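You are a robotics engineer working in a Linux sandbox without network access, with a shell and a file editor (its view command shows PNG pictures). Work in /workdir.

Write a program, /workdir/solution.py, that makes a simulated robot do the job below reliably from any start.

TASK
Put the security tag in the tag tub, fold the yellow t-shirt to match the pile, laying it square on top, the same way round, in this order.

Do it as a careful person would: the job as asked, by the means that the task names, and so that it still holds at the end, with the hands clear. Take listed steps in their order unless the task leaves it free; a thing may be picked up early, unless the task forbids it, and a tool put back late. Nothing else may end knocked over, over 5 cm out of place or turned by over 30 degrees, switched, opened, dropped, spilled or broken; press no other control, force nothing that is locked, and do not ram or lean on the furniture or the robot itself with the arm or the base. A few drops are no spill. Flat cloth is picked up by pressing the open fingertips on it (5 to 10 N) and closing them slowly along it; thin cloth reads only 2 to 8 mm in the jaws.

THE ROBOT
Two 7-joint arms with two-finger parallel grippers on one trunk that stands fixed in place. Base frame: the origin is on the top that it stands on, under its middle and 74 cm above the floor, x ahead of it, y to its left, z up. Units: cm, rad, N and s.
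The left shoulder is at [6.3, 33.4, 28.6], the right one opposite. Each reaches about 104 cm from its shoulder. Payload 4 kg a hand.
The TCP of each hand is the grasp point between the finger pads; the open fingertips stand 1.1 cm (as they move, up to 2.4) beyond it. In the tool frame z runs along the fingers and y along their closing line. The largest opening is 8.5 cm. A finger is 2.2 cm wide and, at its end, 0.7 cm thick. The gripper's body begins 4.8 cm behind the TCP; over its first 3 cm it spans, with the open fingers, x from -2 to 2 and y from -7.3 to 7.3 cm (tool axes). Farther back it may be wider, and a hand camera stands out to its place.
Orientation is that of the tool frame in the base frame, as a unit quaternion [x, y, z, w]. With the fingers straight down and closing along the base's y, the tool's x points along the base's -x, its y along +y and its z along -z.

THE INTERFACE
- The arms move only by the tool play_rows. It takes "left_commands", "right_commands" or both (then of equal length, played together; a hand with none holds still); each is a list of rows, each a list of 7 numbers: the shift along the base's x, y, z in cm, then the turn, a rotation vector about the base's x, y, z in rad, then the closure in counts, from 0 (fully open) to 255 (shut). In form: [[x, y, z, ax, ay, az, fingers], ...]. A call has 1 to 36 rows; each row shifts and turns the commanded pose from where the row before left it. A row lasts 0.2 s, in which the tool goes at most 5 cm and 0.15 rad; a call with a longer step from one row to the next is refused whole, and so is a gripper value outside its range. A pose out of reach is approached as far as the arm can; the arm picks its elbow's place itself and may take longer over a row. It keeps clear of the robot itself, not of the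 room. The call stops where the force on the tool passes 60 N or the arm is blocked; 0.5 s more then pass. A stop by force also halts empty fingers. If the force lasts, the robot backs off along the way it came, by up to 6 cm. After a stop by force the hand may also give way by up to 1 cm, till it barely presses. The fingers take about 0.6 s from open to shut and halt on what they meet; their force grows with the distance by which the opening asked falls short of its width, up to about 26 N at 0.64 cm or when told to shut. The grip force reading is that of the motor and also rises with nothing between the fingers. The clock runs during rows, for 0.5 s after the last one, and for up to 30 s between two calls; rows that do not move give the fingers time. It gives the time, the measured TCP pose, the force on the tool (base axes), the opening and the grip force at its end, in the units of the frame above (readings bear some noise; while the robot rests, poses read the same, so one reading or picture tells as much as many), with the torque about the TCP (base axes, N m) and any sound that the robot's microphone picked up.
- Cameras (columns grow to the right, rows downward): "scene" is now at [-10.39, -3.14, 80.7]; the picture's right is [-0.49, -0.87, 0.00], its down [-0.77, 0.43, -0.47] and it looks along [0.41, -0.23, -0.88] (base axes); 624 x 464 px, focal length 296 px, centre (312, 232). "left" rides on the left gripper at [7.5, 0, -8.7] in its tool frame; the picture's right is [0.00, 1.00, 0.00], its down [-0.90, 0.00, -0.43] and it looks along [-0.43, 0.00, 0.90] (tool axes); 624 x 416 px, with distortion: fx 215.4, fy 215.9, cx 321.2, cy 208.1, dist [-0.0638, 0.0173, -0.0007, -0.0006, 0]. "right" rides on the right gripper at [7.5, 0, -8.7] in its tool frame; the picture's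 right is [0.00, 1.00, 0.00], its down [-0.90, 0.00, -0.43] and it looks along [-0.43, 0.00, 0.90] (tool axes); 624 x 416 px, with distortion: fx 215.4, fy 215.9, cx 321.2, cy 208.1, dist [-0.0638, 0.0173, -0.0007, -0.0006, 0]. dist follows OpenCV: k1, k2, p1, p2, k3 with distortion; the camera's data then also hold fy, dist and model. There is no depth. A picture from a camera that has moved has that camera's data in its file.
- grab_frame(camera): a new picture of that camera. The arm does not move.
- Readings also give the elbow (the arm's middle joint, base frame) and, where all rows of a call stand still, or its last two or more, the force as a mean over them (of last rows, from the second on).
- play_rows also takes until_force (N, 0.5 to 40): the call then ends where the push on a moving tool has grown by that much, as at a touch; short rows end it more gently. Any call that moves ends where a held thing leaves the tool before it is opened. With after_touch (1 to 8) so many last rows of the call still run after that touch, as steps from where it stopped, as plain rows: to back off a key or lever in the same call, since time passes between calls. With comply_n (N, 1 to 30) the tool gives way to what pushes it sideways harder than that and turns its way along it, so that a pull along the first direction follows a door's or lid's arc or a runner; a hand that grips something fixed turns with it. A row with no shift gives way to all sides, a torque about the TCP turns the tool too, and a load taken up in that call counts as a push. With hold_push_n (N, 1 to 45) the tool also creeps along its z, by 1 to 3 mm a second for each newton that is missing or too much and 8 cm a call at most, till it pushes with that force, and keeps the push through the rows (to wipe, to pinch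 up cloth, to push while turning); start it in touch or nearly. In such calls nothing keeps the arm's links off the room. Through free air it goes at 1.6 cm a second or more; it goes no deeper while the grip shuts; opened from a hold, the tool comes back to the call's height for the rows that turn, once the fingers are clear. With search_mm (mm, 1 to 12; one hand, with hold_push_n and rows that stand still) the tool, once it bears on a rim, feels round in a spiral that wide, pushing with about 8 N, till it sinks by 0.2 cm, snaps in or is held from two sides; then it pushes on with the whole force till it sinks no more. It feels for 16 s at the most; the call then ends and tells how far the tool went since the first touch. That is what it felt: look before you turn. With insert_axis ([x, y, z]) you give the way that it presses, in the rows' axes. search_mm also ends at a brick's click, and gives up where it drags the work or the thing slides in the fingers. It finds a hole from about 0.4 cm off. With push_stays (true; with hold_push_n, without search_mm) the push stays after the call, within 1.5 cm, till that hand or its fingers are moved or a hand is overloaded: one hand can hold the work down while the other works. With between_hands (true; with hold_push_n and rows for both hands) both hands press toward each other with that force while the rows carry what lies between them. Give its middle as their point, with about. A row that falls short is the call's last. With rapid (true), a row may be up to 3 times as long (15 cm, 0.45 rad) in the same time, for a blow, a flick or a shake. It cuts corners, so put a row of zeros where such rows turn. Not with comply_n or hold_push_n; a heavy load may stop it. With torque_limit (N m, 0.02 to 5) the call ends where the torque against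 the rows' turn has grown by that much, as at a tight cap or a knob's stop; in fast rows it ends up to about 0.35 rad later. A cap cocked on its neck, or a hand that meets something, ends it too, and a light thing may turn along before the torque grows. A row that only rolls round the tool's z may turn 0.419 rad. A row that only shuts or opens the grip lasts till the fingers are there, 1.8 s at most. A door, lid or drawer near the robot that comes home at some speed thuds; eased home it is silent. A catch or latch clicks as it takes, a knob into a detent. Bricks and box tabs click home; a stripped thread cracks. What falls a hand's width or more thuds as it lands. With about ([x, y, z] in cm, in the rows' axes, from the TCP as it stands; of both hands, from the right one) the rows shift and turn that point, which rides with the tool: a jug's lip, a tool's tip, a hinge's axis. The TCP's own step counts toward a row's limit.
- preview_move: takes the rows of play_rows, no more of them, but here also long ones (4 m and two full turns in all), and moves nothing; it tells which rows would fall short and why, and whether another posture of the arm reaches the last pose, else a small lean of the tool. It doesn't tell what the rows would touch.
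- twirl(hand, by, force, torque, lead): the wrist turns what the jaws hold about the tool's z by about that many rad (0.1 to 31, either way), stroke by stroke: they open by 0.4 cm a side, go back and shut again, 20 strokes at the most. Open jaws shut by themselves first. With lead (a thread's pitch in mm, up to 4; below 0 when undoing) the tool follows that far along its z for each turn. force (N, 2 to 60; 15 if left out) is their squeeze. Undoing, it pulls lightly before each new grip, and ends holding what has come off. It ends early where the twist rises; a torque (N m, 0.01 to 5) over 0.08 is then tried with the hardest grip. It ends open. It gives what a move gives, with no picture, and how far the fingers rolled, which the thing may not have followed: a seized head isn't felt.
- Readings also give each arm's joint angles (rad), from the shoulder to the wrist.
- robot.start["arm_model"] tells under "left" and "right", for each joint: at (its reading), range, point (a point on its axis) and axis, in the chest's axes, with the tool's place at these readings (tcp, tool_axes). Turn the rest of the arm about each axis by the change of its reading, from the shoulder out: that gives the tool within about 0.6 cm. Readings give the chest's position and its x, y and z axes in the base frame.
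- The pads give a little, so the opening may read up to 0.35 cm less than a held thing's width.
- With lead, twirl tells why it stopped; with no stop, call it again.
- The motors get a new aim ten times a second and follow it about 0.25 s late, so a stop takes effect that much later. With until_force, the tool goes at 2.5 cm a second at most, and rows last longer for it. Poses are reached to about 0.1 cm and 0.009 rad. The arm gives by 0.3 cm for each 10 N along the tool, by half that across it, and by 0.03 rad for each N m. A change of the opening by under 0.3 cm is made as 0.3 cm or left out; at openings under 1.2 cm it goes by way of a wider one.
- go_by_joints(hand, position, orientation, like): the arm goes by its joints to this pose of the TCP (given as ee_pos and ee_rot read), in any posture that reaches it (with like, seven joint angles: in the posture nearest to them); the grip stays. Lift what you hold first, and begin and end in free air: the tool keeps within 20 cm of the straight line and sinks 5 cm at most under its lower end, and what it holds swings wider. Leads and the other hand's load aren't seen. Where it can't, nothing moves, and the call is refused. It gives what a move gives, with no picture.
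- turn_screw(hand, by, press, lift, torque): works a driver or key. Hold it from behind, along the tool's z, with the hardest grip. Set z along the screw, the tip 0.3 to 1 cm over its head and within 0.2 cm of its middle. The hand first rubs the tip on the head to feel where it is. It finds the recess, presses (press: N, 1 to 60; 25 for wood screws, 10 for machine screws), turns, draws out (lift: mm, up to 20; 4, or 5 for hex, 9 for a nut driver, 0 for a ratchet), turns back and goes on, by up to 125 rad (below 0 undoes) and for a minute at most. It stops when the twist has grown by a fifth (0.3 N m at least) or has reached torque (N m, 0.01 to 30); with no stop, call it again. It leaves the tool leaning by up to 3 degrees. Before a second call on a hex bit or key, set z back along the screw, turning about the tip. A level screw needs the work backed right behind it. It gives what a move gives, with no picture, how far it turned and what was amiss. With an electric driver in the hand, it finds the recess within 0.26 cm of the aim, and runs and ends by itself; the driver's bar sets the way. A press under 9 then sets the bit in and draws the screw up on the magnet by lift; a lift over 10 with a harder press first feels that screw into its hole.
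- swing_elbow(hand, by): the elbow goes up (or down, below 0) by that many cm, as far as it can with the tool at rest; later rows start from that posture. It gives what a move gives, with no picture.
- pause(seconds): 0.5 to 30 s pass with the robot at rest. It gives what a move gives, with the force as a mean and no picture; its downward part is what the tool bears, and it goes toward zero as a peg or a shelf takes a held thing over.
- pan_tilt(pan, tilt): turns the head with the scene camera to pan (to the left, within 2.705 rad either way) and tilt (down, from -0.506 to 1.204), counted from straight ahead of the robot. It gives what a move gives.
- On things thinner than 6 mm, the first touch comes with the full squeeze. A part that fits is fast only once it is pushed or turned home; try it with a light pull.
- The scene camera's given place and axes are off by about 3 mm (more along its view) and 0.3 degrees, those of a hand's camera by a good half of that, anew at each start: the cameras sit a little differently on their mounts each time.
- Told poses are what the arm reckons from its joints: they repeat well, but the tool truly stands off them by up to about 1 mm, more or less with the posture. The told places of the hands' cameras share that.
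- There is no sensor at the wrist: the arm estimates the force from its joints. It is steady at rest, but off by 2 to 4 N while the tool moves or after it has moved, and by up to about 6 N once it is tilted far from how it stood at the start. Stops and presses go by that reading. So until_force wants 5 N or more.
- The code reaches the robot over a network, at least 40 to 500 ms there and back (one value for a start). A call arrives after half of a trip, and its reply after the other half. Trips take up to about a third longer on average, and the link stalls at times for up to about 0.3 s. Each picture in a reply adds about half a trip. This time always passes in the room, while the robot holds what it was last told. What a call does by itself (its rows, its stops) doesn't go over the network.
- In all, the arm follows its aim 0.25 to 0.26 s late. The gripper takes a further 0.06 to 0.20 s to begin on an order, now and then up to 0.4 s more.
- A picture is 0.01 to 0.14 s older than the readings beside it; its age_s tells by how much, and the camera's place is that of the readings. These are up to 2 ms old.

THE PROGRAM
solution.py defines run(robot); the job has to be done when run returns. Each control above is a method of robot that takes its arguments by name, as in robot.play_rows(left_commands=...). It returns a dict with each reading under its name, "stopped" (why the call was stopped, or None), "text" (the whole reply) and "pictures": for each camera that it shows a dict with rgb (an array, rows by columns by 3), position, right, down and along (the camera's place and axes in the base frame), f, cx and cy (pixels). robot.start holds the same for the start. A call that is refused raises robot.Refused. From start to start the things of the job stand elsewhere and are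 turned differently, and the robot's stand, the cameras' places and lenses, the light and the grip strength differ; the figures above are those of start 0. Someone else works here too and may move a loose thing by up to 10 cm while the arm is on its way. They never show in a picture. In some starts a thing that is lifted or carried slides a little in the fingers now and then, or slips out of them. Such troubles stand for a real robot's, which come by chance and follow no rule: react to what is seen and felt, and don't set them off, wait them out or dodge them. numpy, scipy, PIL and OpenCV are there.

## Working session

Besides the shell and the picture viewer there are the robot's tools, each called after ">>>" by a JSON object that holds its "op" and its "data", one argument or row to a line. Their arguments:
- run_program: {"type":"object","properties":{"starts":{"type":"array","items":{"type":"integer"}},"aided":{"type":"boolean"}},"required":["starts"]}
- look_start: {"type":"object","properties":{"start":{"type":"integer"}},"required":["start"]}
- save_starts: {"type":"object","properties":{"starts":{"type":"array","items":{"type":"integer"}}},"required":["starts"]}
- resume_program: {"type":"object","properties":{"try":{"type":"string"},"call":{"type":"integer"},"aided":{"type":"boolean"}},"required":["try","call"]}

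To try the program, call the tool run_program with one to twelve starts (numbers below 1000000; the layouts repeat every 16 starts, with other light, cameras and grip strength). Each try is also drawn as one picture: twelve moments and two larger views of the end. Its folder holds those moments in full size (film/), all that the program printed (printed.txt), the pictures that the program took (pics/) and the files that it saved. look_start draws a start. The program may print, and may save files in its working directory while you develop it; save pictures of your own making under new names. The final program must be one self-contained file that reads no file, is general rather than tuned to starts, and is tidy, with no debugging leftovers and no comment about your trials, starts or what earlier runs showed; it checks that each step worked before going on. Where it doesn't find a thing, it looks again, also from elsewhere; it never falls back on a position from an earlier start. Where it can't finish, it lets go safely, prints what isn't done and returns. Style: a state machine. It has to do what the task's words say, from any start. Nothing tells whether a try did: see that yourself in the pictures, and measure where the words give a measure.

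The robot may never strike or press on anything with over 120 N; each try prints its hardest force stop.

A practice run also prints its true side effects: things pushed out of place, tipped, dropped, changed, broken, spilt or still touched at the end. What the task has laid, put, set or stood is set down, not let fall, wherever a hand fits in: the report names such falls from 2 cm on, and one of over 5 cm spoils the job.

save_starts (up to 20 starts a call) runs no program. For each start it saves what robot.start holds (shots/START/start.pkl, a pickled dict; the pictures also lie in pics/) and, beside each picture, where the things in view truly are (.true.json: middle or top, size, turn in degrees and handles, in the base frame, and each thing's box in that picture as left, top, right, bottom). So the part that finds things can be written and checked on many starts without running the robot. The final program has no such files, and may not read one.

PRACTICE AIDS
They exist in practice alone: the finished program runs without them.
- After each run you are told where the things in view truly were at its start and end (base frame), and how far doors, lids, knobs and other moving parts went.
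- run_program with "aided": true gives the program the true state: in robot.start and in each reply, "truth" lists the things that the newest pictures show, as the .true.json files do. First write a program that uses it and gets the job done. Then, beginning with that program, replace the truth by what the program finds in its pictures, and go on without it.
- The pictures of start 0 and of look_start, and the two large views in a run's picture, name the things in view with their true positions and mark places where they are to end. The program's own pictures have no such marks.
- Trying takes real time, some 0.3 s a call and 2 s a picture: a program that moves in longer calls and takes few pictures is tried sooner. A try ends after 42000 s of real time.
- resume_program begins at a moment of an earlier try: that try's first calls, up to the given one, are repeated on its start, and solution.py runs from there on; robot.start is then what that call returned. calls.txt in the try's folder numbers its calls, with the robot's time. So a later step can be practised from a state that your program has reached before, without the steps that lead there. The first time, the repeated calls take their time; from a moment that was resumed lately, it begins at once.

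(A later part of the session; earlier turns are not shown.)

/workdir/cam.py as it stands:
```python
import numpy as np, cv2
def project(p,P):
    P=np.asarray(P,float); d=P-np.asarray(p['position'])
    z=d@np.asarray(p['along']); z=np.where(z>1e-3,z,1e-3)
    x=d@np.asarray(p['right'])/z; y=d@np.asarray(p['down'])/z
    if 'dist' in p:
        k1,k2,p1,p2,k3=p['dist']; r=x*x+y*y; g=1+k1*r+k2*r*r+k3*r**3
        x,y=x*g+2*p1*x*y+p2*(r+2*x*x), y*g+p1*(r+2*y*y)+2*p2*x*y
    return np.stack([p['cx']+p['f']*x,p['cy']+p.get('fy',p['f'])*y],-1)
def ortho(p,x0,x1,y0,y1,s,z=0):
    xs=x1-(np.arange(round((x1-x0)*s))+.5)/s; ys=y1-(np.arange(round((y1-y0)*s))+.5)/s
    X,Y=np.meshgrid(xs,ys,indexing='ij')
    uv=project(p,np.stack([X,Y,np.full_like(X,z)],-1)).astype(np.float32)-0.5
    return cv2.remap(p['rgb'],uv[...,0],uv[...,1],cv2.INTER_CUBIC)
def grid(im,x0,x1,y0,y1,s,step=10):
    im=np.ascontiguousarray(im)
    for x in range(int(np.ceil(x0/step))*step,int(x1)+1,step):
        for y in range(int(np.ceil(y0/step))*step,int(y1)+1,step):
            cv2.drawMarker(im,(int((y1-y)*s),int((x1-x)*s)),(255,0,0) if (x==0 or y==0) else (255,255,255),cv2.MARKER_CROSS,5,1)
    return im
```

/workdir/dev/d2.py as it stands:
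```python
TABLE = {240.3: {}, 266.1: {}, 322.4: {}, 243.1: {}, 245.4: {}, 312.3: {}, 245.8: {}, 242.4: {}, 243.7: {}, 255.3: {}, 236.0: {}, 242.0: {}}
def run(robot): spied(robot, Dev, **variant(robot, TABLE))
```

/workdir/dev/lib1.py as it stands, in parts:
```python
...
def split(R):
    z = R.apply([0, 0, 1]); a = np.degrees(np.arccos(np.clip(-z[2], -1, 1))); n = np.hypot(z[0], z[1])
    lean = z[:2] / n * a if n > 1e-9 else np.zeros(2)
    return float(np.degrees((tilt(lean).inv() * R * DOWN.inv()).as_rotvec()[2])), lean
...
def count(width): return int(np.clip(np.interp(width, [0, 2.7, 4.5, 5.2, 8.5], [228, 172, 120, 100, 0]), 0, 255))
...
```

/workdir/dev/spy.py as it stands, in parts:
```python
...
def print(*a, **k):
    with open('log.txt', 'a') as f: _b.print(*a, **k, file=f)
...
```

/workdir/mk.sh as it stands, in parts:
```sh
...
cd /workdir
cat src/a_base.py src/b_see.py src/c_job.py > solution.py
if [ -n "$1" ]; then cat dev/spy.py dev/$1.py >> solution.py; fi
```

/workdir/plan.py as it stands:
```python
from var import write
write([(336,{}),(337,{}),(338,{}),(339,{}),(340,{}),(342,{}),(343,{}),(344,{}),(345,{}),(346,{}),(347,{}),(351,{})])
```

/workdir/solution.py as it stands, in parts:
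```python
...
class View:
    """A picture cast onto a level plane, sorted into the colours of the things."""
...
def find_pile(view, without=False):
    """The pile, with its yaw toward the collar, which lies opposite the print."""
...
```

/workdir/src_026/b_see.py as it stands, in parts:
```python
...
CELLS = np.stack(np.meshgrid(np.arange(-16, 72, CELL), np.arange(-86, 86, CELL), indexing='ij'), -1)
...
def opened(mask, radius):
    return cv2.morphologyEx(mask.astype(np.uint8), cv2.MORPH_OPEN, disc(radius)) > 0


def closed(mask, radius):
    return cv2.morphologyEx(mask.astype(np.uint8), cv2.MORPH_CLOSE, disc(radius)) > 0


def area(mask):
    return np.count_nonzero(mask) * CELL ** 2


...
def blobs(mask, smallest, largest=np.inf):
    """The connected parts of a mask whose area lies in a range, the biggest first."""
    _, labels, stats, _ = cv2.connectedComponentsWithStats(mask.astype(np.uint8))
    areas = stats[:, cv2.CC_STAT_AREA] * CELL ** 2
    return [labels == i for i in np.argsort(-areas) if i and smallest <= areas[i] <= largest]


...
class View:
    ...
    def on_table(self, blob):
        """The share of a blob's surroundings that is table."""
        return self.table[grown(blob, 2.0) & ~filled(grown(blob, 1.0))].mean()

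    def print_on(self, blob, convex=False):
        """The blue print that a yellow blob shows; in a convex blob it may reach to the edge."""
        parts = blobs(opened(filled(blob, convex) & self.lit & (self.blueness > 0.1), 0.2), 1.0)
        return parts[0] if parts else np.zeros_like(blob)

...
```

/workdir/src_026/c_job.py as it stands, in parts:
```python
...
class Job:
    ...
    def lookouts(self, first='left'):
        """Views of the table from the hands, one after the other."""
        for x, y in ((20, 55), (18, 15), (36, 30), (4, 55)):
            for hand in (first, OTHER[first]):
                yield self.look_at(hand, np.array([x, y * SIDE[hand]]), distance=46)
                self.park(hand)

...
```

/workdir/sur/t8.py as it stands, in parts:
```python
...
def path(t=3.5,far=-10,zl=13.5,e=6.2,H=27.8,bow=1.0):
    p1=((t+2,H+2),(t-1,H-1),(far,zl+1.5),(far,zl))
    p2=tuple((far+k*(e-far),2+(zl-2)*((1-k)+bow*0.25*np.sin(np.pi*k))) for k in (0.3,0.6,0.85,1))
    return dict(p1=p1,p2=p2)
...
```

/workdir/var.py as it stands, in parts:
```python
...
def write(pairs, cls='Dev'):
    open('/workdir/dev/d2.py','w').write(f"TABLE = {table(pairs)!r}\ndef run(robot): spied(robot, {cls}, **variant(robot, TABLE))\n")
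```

View /workdir/v/m.png

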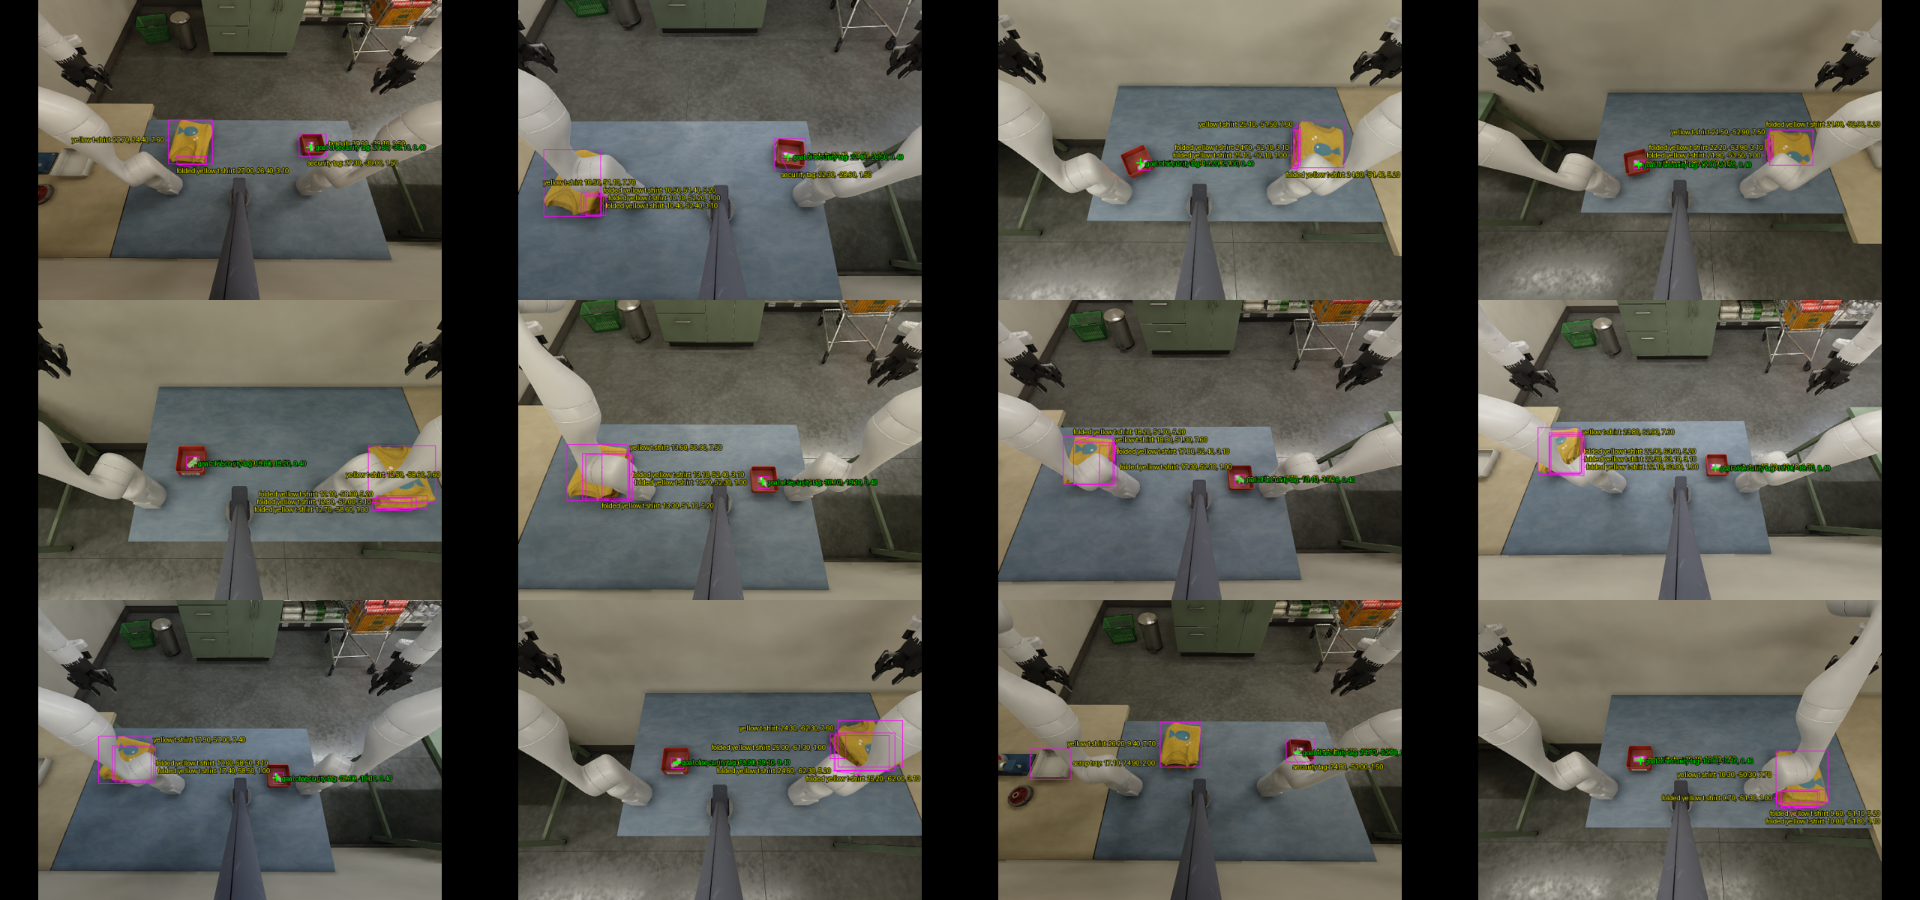

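```bash
cd /workdir; cat > dev/t_pile.py <<'E'
import sys,glob,json; sys.path.insert(0,'/workdir')
from solution import *
from PIL import Image
def load(f):
    p=json.load(open(f[:-3]+'json')); p['rgb']=np.array(Image.open(f).convert('RGB')); return p
if __name__=='__main__':
  for d in sorted(glob.glob(f'/workdir/runs/{sys.argv[1]}_*')):
    fs=[f for f in sorted(glob.glob(d+'/pics/*.png')) if '/000' not in f]; out=[]; ns=0
    for f in fs:
        if 'scene' in f: ns+=1
        if ns==2 or (ns>2 and 'scene' not in f and len(sys.argv)>2):
            b=find_pile(View(load(f),0.0)); out.append(f[-13:-4].strip('s/')+(f' {b.misfit:.2f} {b.centre.round(1)} {b.yaw:.0f}' if b else ' None'))
    print(d[-3:],*out,sep=' | ')
E
python dev/t_pile.py 026 | cut -c1-420; ls runs/026_start379/pics/*png | sed 's/.*\///' | tr '\n' ' '
```

```text
368 | 019_scene 0.19 [27.1 25.9] 173 | 021_left 0.52 [27.3 25.4] 175 | 030_left 0.52 [27.9 31.4] 175
369 | 021_scene None | 023_left 0.72 [10.7 52.5] 163
370 | 021_scene None | 023_right 0.26 [ 25.5 -52.5] -13
371 | 021_scene None | 023_right 0.20 [ 21.3 -52.7] -6
372 | 023_scene None | 025_right 0.22 [ 12.5 -58.3] 3
373 | 021_scene None | 023_left 0.59 [13.1 51.9] 171
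374 | 021_scene None | 023_left 0.46 [17.7 52.5] 178
375 | 024_scene None | 026_left 0.38 [22.9 63.8] -165
376 | 020_scene None | 022_left 0.39 [17.5 58.1] 172
377 | 020_scene None | 022_right 0.31 [ 24.7 -61.3] 18
378 | 019_scene 0.34 [24.9 10.7] 177 | 021_left 0.29 [26.1 10.1] 178 | 033_left 0.49 [27.4 31.4] 178
379 | 021_scene None | 023_right None | 027_left None | 031_right None | 035_left None | 039_right None | 043_left None | 047_right 0.33 [  8.7 -50.6] -3
000_left.png 000_right.png 000_scene.png 004_scene.png 007_right.png 013_right.png 018_right.png 021_scene.png 023_right.png 027_left.png 031_right.png 035_left.png 039_right.png 043_left.png 047_right.png 050_scene.png 060_scene.png 072_scene.png 079_scene.png 084_scene.png 094_scene.png 095_scene.png 097_right.png 108_right.png 116_right.png 118_scene.png 139_right.png 140_right.png 149_right.png 159_right.png 
```

```bash
cd /workdir; python - <<'E'
import sys; sys.path.insert(0,'dev'); sys.argv=['x']
from t_pile import *
d='runs/026_start379/pics/'
ims=[cv2.imread(d+n+'.png')[:416] for n in ('021_scene','023_right','031_right','039_right','047_right','097_right')]
cv2.imwrite('v/m.png',np.vstack([np.hstack(ims[:3]),np.hstack(ims[3:])]))
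for n in ('023_right','031_right','039_right','047_right'):
    v=View(load(d+n+'.png'),0.0)
    print(n,round(v.table_blue,2),[(round(area(b)),CELLS[b].mean(0).round().tolist(),round(v.on_table(b),2),round(area(v.print_on(b)))) for b in blobs(opened(closed(v.yellow,0.4),0.4),60)])
E
```

```text
023_right 0.16 [(428, [8.0, -48.0], np.float64(0.77), 0), (217, [23.0, -11.0], np.float64(0.47), 0)]
031_right 0.18 [(345, [21.0, -12.0], np.float64(1.0), 0), (93, [16.0, -55.0], np.float64(0.51), 0)]
039_right 0.16 [(367, [19.0, -10.0], np.float64(0.82), 0), (223, [10.0, -55.0], np.float64(0.47), 0)]
047_right 0.16 [(452, [8.0, -47.0], np.float64(0.88), 45), (389, [22.0, -8.0], np.float64(0.75), 0)]
```

View /workdir/v/m.png

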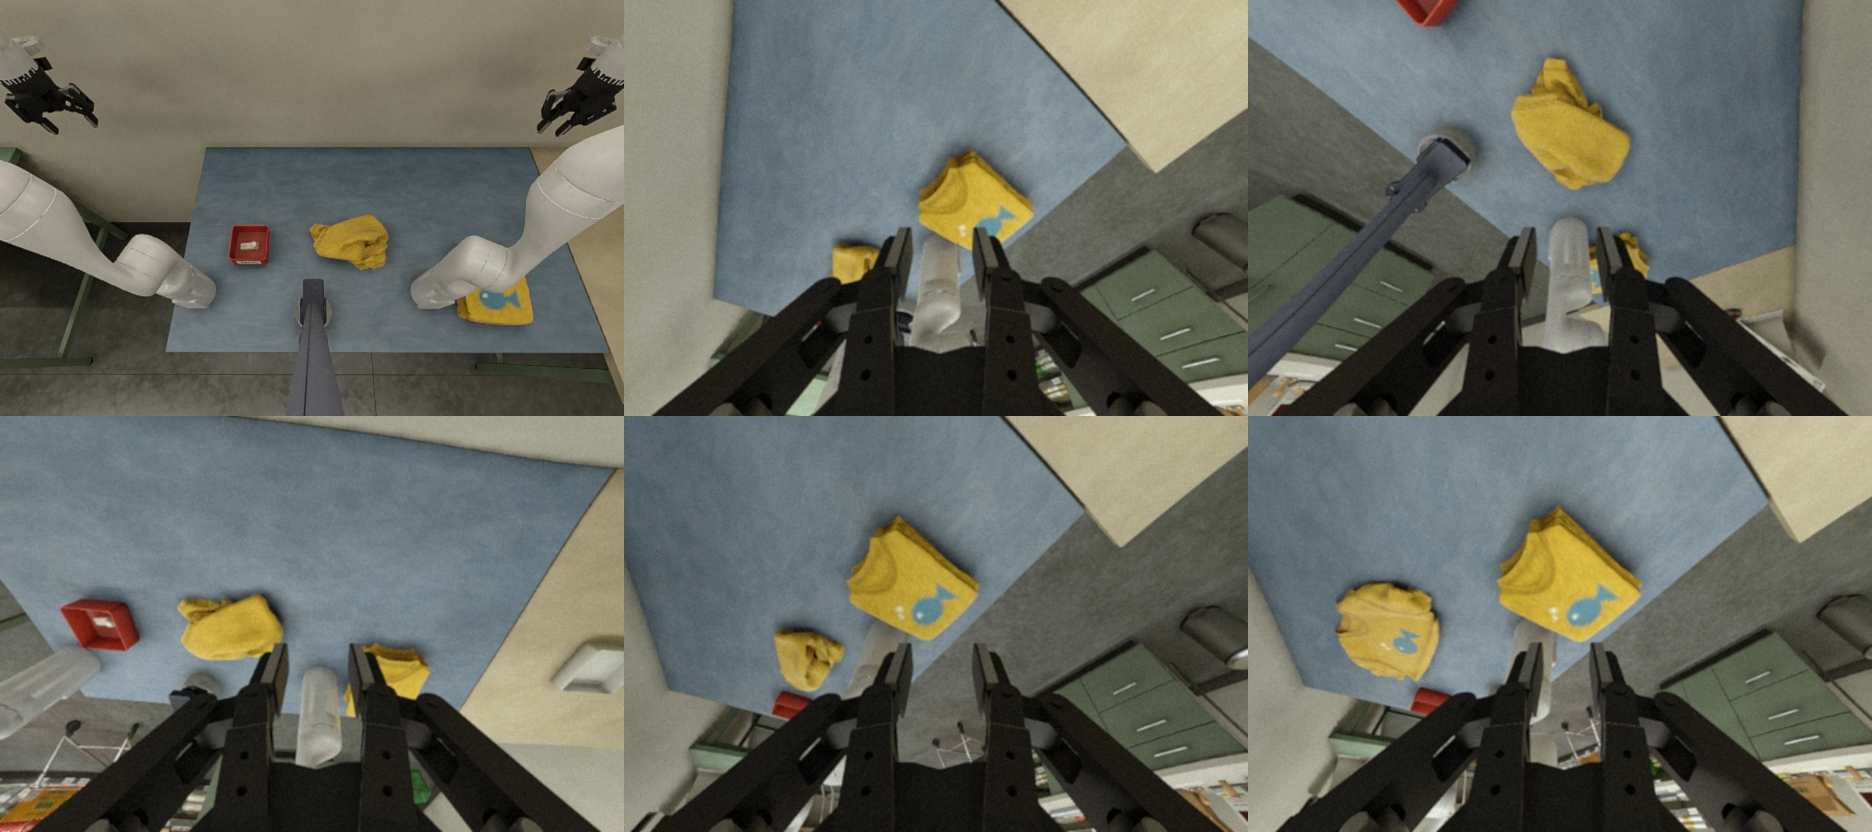

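```bash
cd /workdir; for s in src_019 src_022 src_024 src_025; do echo $s $(grep -h "FOLD = \|SWING = \|FINISH = \|LAG = \|SIDE_OPENING = " $s/c_job.py | sed 's/#.*//' | tr -s ' ' | tr '\n' ' '); done; python meas.py 022 | cut -c1-150; python meas.py 024 | cut -c1-150; python meas.py 025 | cut -c1-150
```

```text
src_019 FOLD = 9.2 SIDE_OPENING = 5.0 FINISH = 6.0
src_022 SIDE_OPENING = 5.5 FOLD = (9.7, 9.9) SWING = (10.8, 12.8) FINISH = (6.5, 7.2) LAG = (0.0, 0.9)
src_024 SIDE_OPENING = 5.5 FOLD = (9.7, 9.9) SWING = (11.6, 14.2) FINISH = (6.1, 6.9) LAG = (0.0, 0.9)
src_025 SIDE_OPENING = 5.5 FOLD = (9.9, 10.1) SWING = (12.0, 14.6) FINISH = (6.3, 7.1) LAG = (0.0, 0.9)
320 A co 10.3 8.1 ci 10.1 -8.5 wo -11.4 5.1 wi -11.2 -8.5 | neck 11.4 -0.7 mid -1.2 -1.0 top 11.4 est -0.6 0.4 3 | 23.8 -1.4 4.0
321 --
322 --
323 B co 13.3 6.1 ci 6.3 -9.0 wo -13.0 7.8 wi -14.7 -8.4 | neck -7.1 -4.5 mid -1.4 -1.9 top 12.6 est 0.3 0.1 1 | 19.6 1.1 3.2
324 --
325 A co 10.4 8.1 ci 9.7 -10.1 wo -10.2 7.2 wi -10.1 -8.6 | neck 10.4 -0.5 mid -0.4 -0.5 top 10.4 est -0.8 0.5 4 | 22.0 -0.4 -0.2
327 --
329 B co 9.7 9.0 ci 10.2 -8.5 wo -10.7 7.2 wi -10.1 -7.9 | neck 10.4 1.2 mid -0.2 -0.3 top 10.6 est 0.2 0.6 -1 | 21.0 -0.3 1.4
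331 B co 11.4 7.7 ci 10.2 -9.4 wo -10.6 6.0 wi -8.6 -9.0 | neck 10.7 0.9 mid 0.2 -0.9 top 10.2 est 0.5 0.3 -1 | 22.0 -0.3 0.8
333 A co 10.8 7.5 ci 9.8 -8.6 wo -10.9 5.8 wi -10.9 -9.2 | neck 10.8 -0.9 mid -0.6 -1.4 top 10.1 est -0.8 -0.0 1 | 22.4 0.2 1.8
334 --
335 A co 12.1 7.4 ci 9.7 -9.1 wo -11.9 7.5 wi -9.5 -9.1 | neck 10.7 2.2 mid -1.0 -0.3 top 10.1 est -0.7 0.5 2 | 23.0 -0.3 3.4
336 --
337 --
338 --
339 --
340 --
342 A co 11.2 8.2 ci 9.3 -7.1 wo -12.5 5.6 wi -10.6 -8.8 | neck 11.6 1.5 mid -1.2 -0.2 top 10.2 est -1.2 0.2 2 | 24.0 -0.7 3.8 0.0
343 --
344 --
345 B co 10.6 7.7 ci 9.7 -8.8 wo -10.5 6.2 wi -9.9 -8.5 | neck 9.9 1.2 mid -0.4 -0.6 top 10.7 est 0.2 0.3 1 | 21.0 0.2 2.0 -0.9
346 --
347 --
351 A co 10.3 8.7 ci 9.1 -7.8 wo -11.1 6.9 wi -10.9 -8.6 | neck 11.1 -0.7 mid -0.6 0.1 top 10.4 est -0.9 0.3 2 | 22.2 0.1 2.4 0.0
352 --
353 --
354 B co 11.5 8.5 ci 10.6 -9.2 wo -10.6 7.1 wi -9.9 -8.6 | neck 11.4 -0.6 mid -0.1 -0.4 top 11.0 est 0.9 -0.0 1 | 21.8 0.4 2.6 0.4
355 B co 11.3 8.2 ci 10.0 -9.9 wo -8.7 7.5 wi -9.9 -8.5 | neck 10.8 -0.5 mid -0.1 -0.7 top 10.4 est 0.4 -0.1 1 | 22.0 0.4 2.0 -1.1
357 A co 11.5 8.4 ci 9.3 -9.3 wo -10.0 9.0 wi -10.7 -8.8 | neck 11.4 -0.6 mid -0.7 -0.4 top 10.1 est -0.6 0.4 3 | 22.6 0.1 3.0 0.7
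358 A co 10.1 9.6 ci 8.9 -7.6 wo -11.5 8.3 wi -10.2 -8.3 | neck 10.9 1.5 mid -0.7 0.6 top 10.0 est -0.6 0.4 2 | 22.6 -1.2 3.0 0.0
360 A co 9.3 9.1 ci 10.2 -9.1 wo -10.5 8.5 wi -10.0 -8.3 | neck 9.8 0.3 mid -1.1 0.5 top 11.6 est -0.9 0.6 3 | 21.0 1.3 0.0 -1.6
362 --
363 B co 11.0 9.2 ci 10.1 -9.0 wo -10.9 8.0 wi -9.7 -8.2 | neck 11.1 0.3 mid -0.4 0.1 top 10.9 est 0.3 0.4 -0 | 22.2 -0.4 2.4 -0.0
365 A co 11.0 8.3 ci 10.9 -8.9 wo -10.0 7.0 wi -9.5 -8.8 | neck 11.0 1.1 mid 0.1 -0.6 top 10.2 est -0.4 0.5 2 | 22.6 0.4 0.6 -0.1
366 B co 11.5 8.3 ci 10.4 -9.7 wo -9.8 8.2 wi -9.0 -8.4 | neck 11.4 0.4 mid 0.2 -0.6 top 11.5 est 0.7 0.3 1 | 22.2 0.8 2.0 -0.4
367 A co 9.5 9.6 ci 9.3 -9.1 wo -10.9 9.7 wi -9.9 -8.9 | neck 10.5 0.9 mid -0.9 0.3 top 9.7 est -0.4 0.6 2 | 22.4 -0.2 2.0 0.6
```

```bash
cd /workdir; python - <<'E'
import sys,glob,json,cv2,numpy as np
from cam import project
ims=[]
for l in open('ends_026.txt'):
    st,bx,by,*_=l.split(); d=f'runs/026_start{st}'
    f=sorted(glob.glob(d+'/pics/*_left.png')+glob.glob(d+'/pics/*_right.png'))[-1]
    p=json.load(open(f[:-3]+'json')); im=cv2.imread(f); u,v=project(p,[float(bx),float(by),6]).astype(int)
    im=cv2.copyMakeBorder(im,100,100,100,100,0); c=cv2.resize(im[v+25:v+175,u+20:u+180],(400,375),interpolation=cv2.INTER_CUBIC); cv2.putText(c,st,(4,16),0,.55,(0,0,255),2); ims.append(c)
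cv2.imwrite('v/m.png',np.vstack([np.hstack(ims[i:i+4]) for i in range(0,12,4)]))
E
```

```text
(no output)
```

View /workdir/v/m.png

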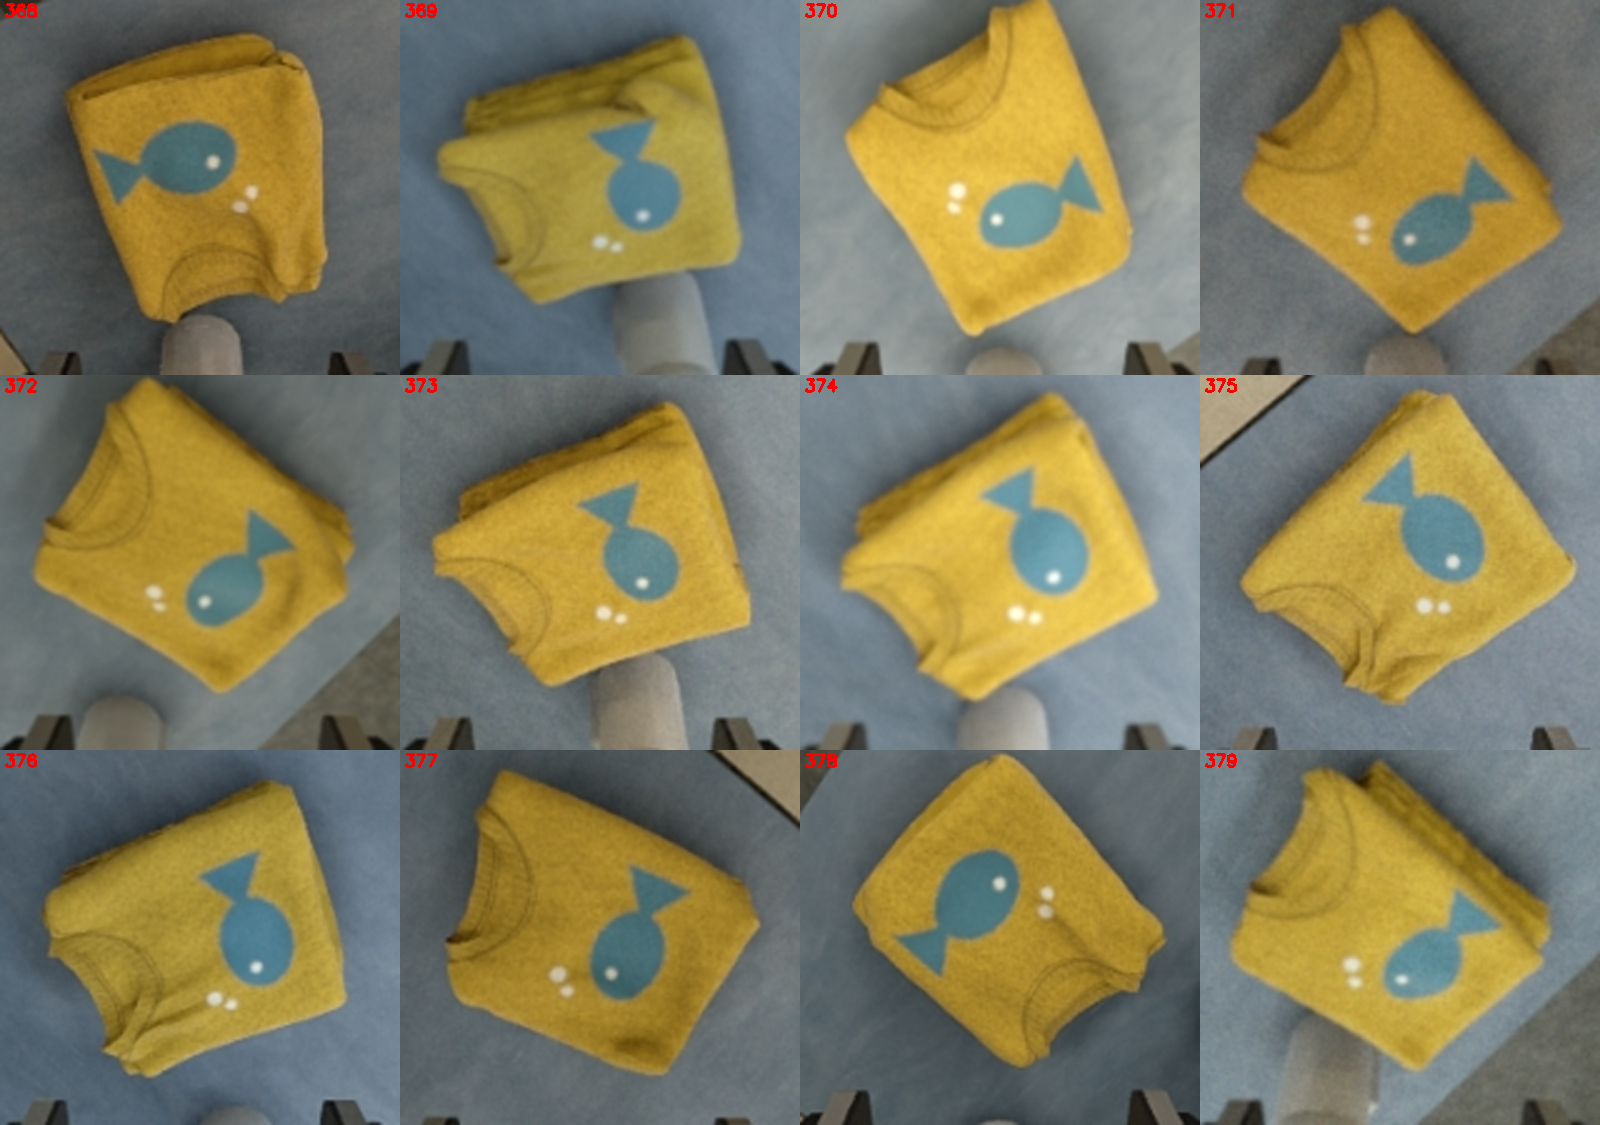

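```bash
cd /workdir; python - <<'E'
def sub(f,a,b,n=1):
    s=open(f).read(); assert s.count(a)==n,(a,s.count(a)); open(f,'w').write(s.replace(a,b))
C='src/c_job.py'
sub(C,"FOLD = (9.9, 10.1) ","FOLD = (9.7, 10.0) ")
sub(C,"SWING = (12.0, 14.6)","SWING = (12.8, 15.6)")
sub(C,"((20, 55), (18, 15), (36, 30), (4, 55))","((20, 55), (4, 55), (18, 15), (36, 30))")
E
python plan.py >/dev/null; ./mk.sh d1; head -1 dev/d2.py >> solution.py; cd dev; python mock.py 336 337 338 339 343 347 | grep "=====\|lay_on_pile\|plan_lane " | sed 's/ | .*//' | cut -c1-90 | sort | uniq -c | head -40; cd ..; ./mk.sh; diff solution.py sol_026.py
```

```text
      1    NOTE lay_on_pile CLEARANCE -0.6
      1    NOTE lay_on_pile CLEARANCE -0.9
      1    NOTE lay_on_pile CLEARANCE 0.1
      3    NOTE lay_on_pile CLEARANCE 0.2
      2    NOTE lay_on_pile CLEARANCE 0.4
      2    NOTE lay_on_pile CLEARANCE 0.5
      2    NOTE lay_on_pile CLEARANCE 0.7
      2    NOTE lay_on_pile CLEARANCE 0.7 LEAN left 50
      2    NOTE lay_on_pile CLEARANCE 0.8
      2    NOTE lay_on_pile CLEARANCE 0.8 LEAN left 50
      4    NOTE lay_on_pile CLEARANCE 0.9
      1    NOTE lay_on_pile CLEARANCE 0.9 LEAN left 50
      2    NOTE lay_on_pile CLEARANCE 1.0
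      1    NOTE lay_on_pile CLEARANCE 1.0 LEAN right 60
      1    NOTE lay_on_pile CLEARANCE 1.1
      1    NOTE lay_on_pile CLEARANCE 1.1 LEAN right 60
      1    NOTE lay_on_pile CLEARANCE 1.2
      1    NOTE lay_on_pile CLEARANCE 1.3 LEAN left 50
      1    NOTE lay_on_pile CLEARANCE 1.3 LEAN right 60
      2    NOTE lay_on_pile CLEARANCE 1.4
      1    NOTE lay_on_pile CLEARANCE 1.5
      3    NOTE lay_on_pile LEAN left 50
      2    NOTE lay_on_pile LEAN right 50
      1    NOTE lay_on_pile LEAN right 50 LEAN right 60
      5    NOTE lay_on_pile LEAN right 60
      1 ===== 336 t 187 survey take_tag place_tag check_tag plan_lane take_sleeve trail take_other
      1 ===== 337 t 230 survey take_tag place_tag check_tag plan_lane take_sleeve trail take_other
      1 ===== 338 t 190 survey take_tag place_tag check_tag plan_lane take_sleeve trail take_other
      1 ===== 339 t 213 survey take_tag place_tag check_tag plan_lane take_sleeve trail take_other
      1 ===== 343 t 211 survey take_tag place_tag check_tag plan_lane take_sleeve trail take_other
      1 ===== 347 t 221 survey take_tag place_tag check_tag plan_lane take_sleeve trail take_other
712,713c712,713
<     FOLD = (9.7, 10.0)          # how far from the shirt's middle it is
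<     SWING = (12.8, 15.6)        # how far it goes out beyond the pile's middle
---
>     FOLD = (9.9, 10.1)          # how far from the shirt's middle it is
>     SWING = (12.0, 14.6)        # how far it goes out beyond the pile's middle
863c863
<         for x, y in ((20, 55), (4, 55), (18, 15), (36, 30)):
---
>         for x, y in ((20, 55), (18, 15), (36, 30), (4, 55)):
```

```bash
cd /workdir; sed -i 's/SWING = (12.8, 15.6)/SWING = (12.9, 15.5)/' src/c_job.py; ./mk.sh; python -c "import solution"; tail -2 solution.py
```

```text
def run(robot):
    Job(robot).run()
```

>>> {"op": "run_program", "data": {
  "starts": [380,381,382,383,384,385,386,387,388,389,390,391],
  "aided": false
}}

```text
start 380: the program ran to its end; ended at 243 s after 98 calls; force stops 0; side effects: none; picture: runs/027_start380/film.png
truly, at the start (base frame, cm): security tag middle [33.0, -29.1, 1.1], turned 70.0 degrees; tag tub top [22.8, -21.4, 0.4], turned 9.0 degrees; yellow t-shirt middle [23.5, 4.7, 2.8], its own corners (two of the hem, then the upper outer ends) [[16.8, 8.5, 0.2], [26.4, 7.8, 0.1], [19.3, -3.0, 0.1], [19.6, 1.6, 3.7]], the middle of its top edge [20.8, 1.1, 2.9], 22% lying open; tag tub middle [22.8, -21.4, 2.5], turned 9.0 degrees
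truly, at the end (base frame, cm): security tag middle [22.6, -21.3, 1.5], turned 99.0 degrees; tag tub top [22.8, -21.4, 0.4], turned 9.0 degrees; yellow t-shirt middle [26.9, 58.8, 7.6], its own corners (two of the hem, then the upper outer ends) [[18.6, 54.5, 6.4], [18.2, 59.2, 6.4], [25.5, 56.1, 6.3], [23.6, 61.7, 7.5]], the middle of its top edge [15.5, 58.0, 6.4], 29% lying open; folded yellow t-shirt middle [26.4, 58.6, 5.2], turned 98.0 degrees; folded yellow t-shirt middle [25.8, 58.5, 3.1], turned 99.0 degrees; folded yellow t-shirt middle [25.4, 58.3, 1.0], turned 100.0 degrees

start 381: the program ran to its end; ended at 274 s after 114 calls; force stops 0; side effects: none; picture: runs/027_start381/film.png
truly, at the start (base frame, cm): security tag middle [31.8, -20.4, 1.1], turned -60.0 degrees; tag tub top [10.1, -19.1, 0.4], turned 90.0 degrees; yellow t-shirt middle [19.6, 8.5, 2.8], its own corners (two of the hem, then the upper outer ends) [[12.6, 11.9, 0.2], [22.3, 11.9, 0.1], [15.9, 0.6, 0.1], [15.9, 5.2, 3.6]], the middle of its top edge [17.2, 4.8, 2.9], 22% lying open
truly, at the end (base frame, cm): security tag middle [9.5, -19.4, 1.5], turned -135.0 degrees; tag tub top [10.1, -19.2, 0.4], turned 90.0 degrees; yellow t-shirt middle [7.8, 58.6, 7.7], its own corners (two of the hem, then the upper outer ends) [[-0.1, 61.0, 6.4], [2.5, 61.9, 7.0], [3.2, 55.5, 6.3], [6.0, 62.8, 7.5]], the middle of its top edge [-2.3, 65.7, 6.4], 28% lying open; folded yellow t-shirt middle [6.8, 59.3, 5.2], turned 60.0 degrees; folded yellow t-shirt middle [7.1, 59.5, 3.1], turned 61.0 degrees; folded yellow t-shirt middle [6.8, 59.1, 1.0], turned 62.0 degrees

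start 382: the program ran to its end; ended at 240 s after 92 calls; force stops 0; side effects: none; picture: runs/027_start382/film.png
truly, at the start (base frame, cm): security tag middle [12.3, 15.7, 1.1], turned 179.0 degrees; tag tub top [24.9, 24.1, 0.4], turned -90.0 degrees; yellow t-shirt middle [19.3, -6.1, 2.8], its own corners (two of the hem, then the upper outer ends) [[24.4, -12.0, 0.2], [15.6, -8.1, 0.1], [25.8, -0.3, 0.1], [24.1, -4.5, 3.6]], the middle of its top edge [23.1, -3.7, 2.9], 22% lying open; tag tub middle [24.9, 24.1, 2.5], turned -90.0 degrees
truly, at the end (base frame, cm): security tag middle [24.8, 24.1, 1.5], turned -90.0 degrees; tag tub top [24.9, 24.1, 0.4], turned -90.0 degrees; yellow t-shirt middle [26.4, -44.1, 7.6], its own corners (two of the hem, then the upper outer ends) [[34.8, -39.8, 7.1], [32.3, -44.8, 7.0], [27.1, -40.7, 6.9], [29.0, -46.4, 7.3]], the middle of its top edge [37.9, -44.6, 6.4], 28% lying open; folded yellow t-shirt middle [27.0, -44.4, 5.2], turned -85.0 degrees; folded yellow t-shirt middle [27.6, -44.4, 3.1], turned -84.0 degrees; folded yellow t-shirt middle [28.0, -44.2, 1.0], turned -86.0 degrees

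start 383: the program ran to its end; ended at 282 s after 114 calls; force stops 0; side effects: none; picture: runs/027_start383/film.png
truly, at the start (base frame, cm): security tag middle [39.4, -14.6, 1.1], turned -66.0 degrees; tag tub top [28.0, -18.5, 0.4], turned -168.0 degrees; yellow t-shirt middle [18.4, 10.8, 2.8], its own corners (two of the hem, then the upper outer ends) [[13.7, 17.0, 0.2], [22.3, 12.6, 0.1], [11.5, 5.5, 0.1], [13.6, 9.6, 3.7]], the middle of its top edge [14.5, 8.6, 2.9], 22% lying open; tag tub middle [28.0, -18.5, 2.5], turned -168.0 degrees
truly, at the end (base frame, cm): security tag middle [28.2, -18.4, 1.5], turned -77.0 degrees; tag tub top [28.0, -18.5, 0.4], turned -167.0 degrees; yellow t-shirt middle [12.7, 59.6, 7.7], its own corners (two of the hem, then the upper outer ends) [[2.9, 60.9, 6.4], [4.9, 64.6, 6.4], [11.4, 58.8, 6.5], [12.0, 64.7, 8.0]], the middle of its top edge [2.5, 63.8, 6.8], 27% lying open; folded yellow t-shirt middle [12.7, 59.2, 5.2], turned 68.0 degrees; folded yellow t-shirt middle [12.7, 59.7, 3.1], turned 69.0 degrees; folded yellow t-shirt middle [12.5, 59.6, 1.0], turned 71.0 degrees

start 384: the program ran to its end; ended at 896 s after 359 calls; force stops 0; side effects: none; picture: runs/027_start384/film.png
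truly, at the start (base frame, cm): security tag middle [39.6, -46.8, 1.1], turned 13.0 degrees; tag tub top [27.6, -39.1, 0.4], turned 2.0 degrees; yellow t-shirt middle [16.6, -12.3, 2.8], its own corners (two of the hem, then the upper outer ends) [[12.3, -5.8, 0.2], [20.6, -10.8, 0.1], [9.4, -17.2, 0.1], [11.8, -13.2, 3.6]], the middle of its top edge [12.6, -14.2, 2.9], 22% lying open; tag tub middle [27.6, -39.1, 2.5], turned 2.0 degrees
truly, at the end (base frame, cm): security tag middle [27.0, -38.9, 1.5], turned -2.0 degrees; tag tub top [27.6, -39.1, 0.4], turned 2.0 degrees; yellow t-shirt middle [27.8, -3.5, 1.3], its own corners (two of the hem, then the upper outer ends) [[36.4, -1.5, 0.4], [36.4, 9.0, 0.6], [20.5, 7.9, 1.2], [24.4, -15.3, 0.1]], the middle of its top edge [17.2, -13.2, 1.5], 45% lying open; tag tub middle [27.6, -39.1, 2.5], turned 2.0 degrees; folded yellow t-shirt middle [27.3, 25.4, 5.2], turned 85.0 degrees; folded yellow t-shirt middle [27.0, 26.3, 3.1], turned 87.0 degrees
the hem does not lie on the collar
the shirt is not neatly halved
the hem does not lie on the collar
take_corners: no success in 20 tries
Not done: the shirt does not lie neatly folded on the pile.

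start 385: the program ran to its end; ended at 286 s after 114 calls; force stops 0; side effects: none; picture: runs/027_start385/film.png
truly, at the start (base frame, cm): security tag middle [22.1, -16.5, 1.1], turned 68.0 degrees; tag tub top [22.4, -28.5, 0.4], turned 173.0 degrees; yellow t-shirt middle [19.4, 19.7, 2.8], its own corners (two of the hem, then the upper outer ends) [[16.0, 26.7, 0.2], [23.6, 20.7, 0.1], [11.6, 15.8, 0.1], [14.5, 19.4, 3.7]], the middle of its top edge [15.2, 18.3, 2.9], 22% lying open; tag tub middle [22.4, -28.5, 2.5], turned 173.0 degrees
truly, at the end (base frame, cm): security tag middle [22.3, -28.4, 1.5], turned 84.0 degrees; tag tub top [22.4, -28.5, 0.4], turned 173.0 degrees; yellow t-shirt middle [9.9, 51.3, 7.5], its own corners (two of the hem, then the upper outer ends) [[1.7, 52.1, 6.4], [2.1, 56.2, 6.4], [6.6, 47.8, 6.3], [7.7, 56.2, 7.5]], the middle of its top edge [-1.1, 54.8, 6.1], 29% lying open; folded yellow t-shirt middle [10.2, 51.2, 5.2], turned 74.0 degrees; folded yellow t-shirt middle [10.1, 52.1, 3.1], turned 74.0 degrees; folded yellow t-shirt middle [9.8, 52.0, 1.0], turned 74.0 degrees; tag tub middle [22.4, -28.5, 2.5], turned 173.0 degrees

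start 386: the program ran to its end; ended at 246 s after 101 calls; force stops 0; side effects: none; picture: runs/027_start386/film.png
truly, at the start (base frame, cm): security tag middle [2.0, 23.0, 1.1], turned -79.0 degrees; tag tub top [19.3, 26.7, 0.4], turned 119.0 degrees; yellow t-shirt middle [26.5, -10.7, 2.8], its own corners (two of the hem, then the upper outer ends) [[30.4, -17.5, 0.2], [22.5, -12.0, 0.1], [34.0, -6.3, 0.1], [31.5, -10.1, 3.6]], the middle of its top edge [30.6, -9.1, 2.9], 22% lying open; tag tub middle [19.3, 26.7, 2.5], turned 119.0 degrees
truly, at the end (base frame, cm): security tag middle [19.0, 27.1, 1.5], turned -20.0 degrees; tag tub top [19.0, 26.8, 0.4], turned 119.0 degrees; yellow t-shirt middle [24.7, -50.7, 7.5], its own corners (two of the hem, then the upper outer ends) [[35.3, -49.3, 7.1], [31.7, -50.9, 7.2], [28.8, -47.2, 6.3], [26.1, -55.0, 7.7]], the middle of its top edge [35.3, -55.9, 6.4], 28% lying open; folded yellow t-shirt middle [25.1, -51.6, 5.2], turned -109.0 degrees; folded yellow t-shirt middle [25.2, -52.3, 3.1], turned -108.0 degrees; folded yellow t-shirt middle [25.6, -52.3, 1.0], turned -108.0 degrees

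start 387: the program ran to its end; ended at 265 s after 112 calls; force stops 0; side effects: none; picture: runs/027_start387/film.png
truly, at the start (base frame, cm): security tag middle [4.6, 13.2, 1.1], turned -14.0 degrees; tag tub top [17.8, 21.0, 0.4], turned 15.0 degrees; yellow t-shirt middle [17.9, -10.0, 2.8], its own corners (two of the hem, then the upper outer ends) [[22.6, -16.3, 0.2], [14.0, -11.8, 0.1], [24.8, -4.7, 0.1], [22.7, -8.8, 3.7]], the middle of its top edge [21.8, -7.9, 2.9], 22% lying open; tag tub middle [17.8, 21.0, 2.5], turned 15.0 degrees
truly, at the end (base frame, cm): security tag middle [18.3, 21.4, 1.5], turned -121.0 degrees; tag tub top [17.9, 21.2, 0.4], turned 15.0 degrees; yellow t-shirt middle [21.5, -52.5, 7.6], its own corners (two of the hem, then the upper outer ends) [[29.6, -51.9, 6.4], [28.6, -54.9, 6.7], [24.6, -48.4, 6.3], [23.3, -57.1, 7.3]], the middle of its top edge [33.1, -54.2, 6.4], 28% lying open; folded yellow t-shirt middle [22.4, -53.7, 3.1], turned -96.0 degrees; folded yellow t-shirt middle [22.1, -53.3, 1.0], turned -97.0 degrees

start 388: the program ran to its end; ended at 260 s after 113 calls; force stops 0; side effects: none; picture: runs/027_start388/film.png
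truly, at the start (base frame, cm): security tag middle [0.9, 10.7, 1.1], turned 146.0 degrees; tag tub top [19.9, 19.1, 0.4], turned -90.0 degrees; yellow t-shirt middle [18.9, -13.1, 2.8], its own corners (two of the hem, then the upper outer ends) [[24.8, -18.1, 0.2], [15.5, -15.8, 0.1], [24.4, -6.4, 0.1], [23.3, -10.9, 3.6]], the middle of its top edge [22.2, -10.2, 2.9], 22% lying open; tag tub middle [19.9, 19.1, 2.5], turned -90.0 degrees
truly, at the end (base frame, cm): security tag middle [20.0, 19.0, 1.5], turned -45.0 degrees; tag tub top [19.7, 19.2, 0.4], turned -90.0 degrees; yellow t-shirt middle [13.0, -59.9, 7.6], its own corners (two of the hem, then the upper outer ends) [[20.0, -59.9, 7.1], [22.1, -61.8, 6.5], [17.2, -56.2, 6.3], [13.6, -63.6, 7.6]], the middle of its top edge [24.0, -60.0, 7.0], 27% lying open; folded yellow t-shirt middle [12.2, -59.7, 5.2], turned -89.0 degrees; folded yellow t-shirt middle [12.8, -60.0, 3.1], turned -89.0 degrees; folded yellow t-shirt middle [12.7, -59.4, 1.0], turned -87.0 degrees

start 389: the program ran to its end; ended at 273 s after 111 calls; force stops 0; side effects: none; picture: runs/027_start389/film.png
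truly, at the start (base frame, cm): security tag middle [26.2, -15.5, 1.1], turned 156.0 degrees; tag tub top [10.1, -19.1, 0.4], turned 90.0 degrees; yellow t-shirt middle [17.9, 14.1, 2.8], its own corners (two of the hem, then the upper outer ends) [[11.0, 17.6, 0.2], [20.6, 17.5, 0.1], [14.2, 6.3, 0.1], [14.2, 10.9, 3.7]], the middle of its top edge [15.4, 10.4, 2.9], 22% lying open; tag tub middle [10.1, -19.1, 2.5], turned 90.0 degrees
truly, at the end (base frame, cm): security tag middle [9.8, -19.6, 1.5], turned 45.0 degrees; tag tub top [10.1, -19.1, 0.4], turned 90.0 degrees; yellow t-shirt middle [13.4, 51.4, 7.5], its own corners (two of the hem, then the upper outer ends) [[3.6, 50.1, 6.4], [5.7, 55.2, 6.4], [11.4, 49.0, 6.4], [10.5, 55.4, 7.2]], the middle of its top edge [2.0, 53.4, 6.4], 29% lying open; folded yellow t-shirt middle [12.8, 51.2, 5.2], turned 80.0 degrees; folded yellow t-shirt middle [12.6, 52.4, 3.1], turned 81.0 degrees; folded yellow t-shirt middle [12.2, 52.2, 1.0], turned 80.0 degrees

start 390: the program ran to its end; ended at 1261 s after 459 calls; force stops 0; side effects: none; picture: runs/027_start390/film.png
truly, at the start (base frame, cm): security tag middle [26.7, -7.2, 1.1], turned -71.0 degrees; tag tub top [10.1, -19.1, 0.4], turned 90.0 degrees; yellow t-shirt middle [12.0, 15.5, 2.8], its own corners (two of the hem, then the upper outer ends) [[8.3, 22.3, 0.2], [16.0, 16.7, 0.1], [4.4, 11.2, 0.1], [7.0, 15.0, 3.7]], the middle of its top edge [7.8, 13.9, 2.9], 22% lying open
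truly, at the end (base frame, cm): security tag middle [9.5, -19.2, 1.5], turned -135.0 degrees; tag tub top [10.1, -19.1, 0.4], turned 90.0 degrees; yellow t-shirt middle [20.2, 8.2, 1.1], its own corners (two of the hem, then the upper outer ends) [[19.2, -2.9, 2.6], [15.1, 22.2, 1.6], [29.9, 25.7, 0.1], [28.8, -4.1, 3.0]], the middle of its top edge [34.7, 6.1, 0.3], 50% lying open; folded yellow t-shirt middle [18.2, 51.7, 5.2], turned 87.0 degrees; folded yellow t-shirt middle [17.8, 52.4, 3.1], turned 88.0 degrees; folded yellow t-shirt middle [17.5, 52.4, 1.0], turned 87.0 degrees
the fold is not neat: it sticks out by 2.4 cm
take_corners: no success in 20 tries
Not done: the shirt does not lie neatly folded on the pile.

start 391: the program ran to its end; ended at 252 s after 100 calls; force stops 0; side effects: none; picture: runs/027_start391/film.png
truly, at the start (base frame, cm): security tag middle [30.9, -24.5, 1.1], turned 162.0 degrees; tag tub top [15.1, -19.1, 0.4], turned 90.0 degrees; yellow t-shirt middle [21.7, 7.5, 2.8], its own corners (two of the hem, then the upper outer ends) [[15.4, 12.0, 0.2], [24.9, 10.4, 0.1], [16.8, 0.3, 0.1], [17.5, 4.9, 3.7]], the middle of its top edge [18.7, 4.3, 2.9], 22% lying open; tag tub middle [15.1, -19.1, 2.5], turned 90.0 degrees
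truly, at the end (base frame, cm): security tag middle [14.9, -18.9, 1.5], turned 90.0 degrees; tag tub top [15.1, -19.1, 0.4], turned 90.0 degrees; yellow t-shirt middle [23.4, 63.3, 7.6], its own corners (two of the hem, then the upper outer ends) [[14.0, 59.0, 7.1], [15.0, 63.3, 6.4], [22.7, 59.9, 6.3], [21.0, 67.3, 8.0]], the middle of its top edge [12.2, 62.1, 6.7], 27% lying open; folded yellow t-shirt middle [23.2, 63.4, 5.2], turned 98.0 degrees; folded yellow t-shirt middle [22.5, 63.2, 3.1], turned 100.0 degrees; folded yellow t-shirt middle [22.3, 63.0, 1.0], turned 102.0 degrees
```

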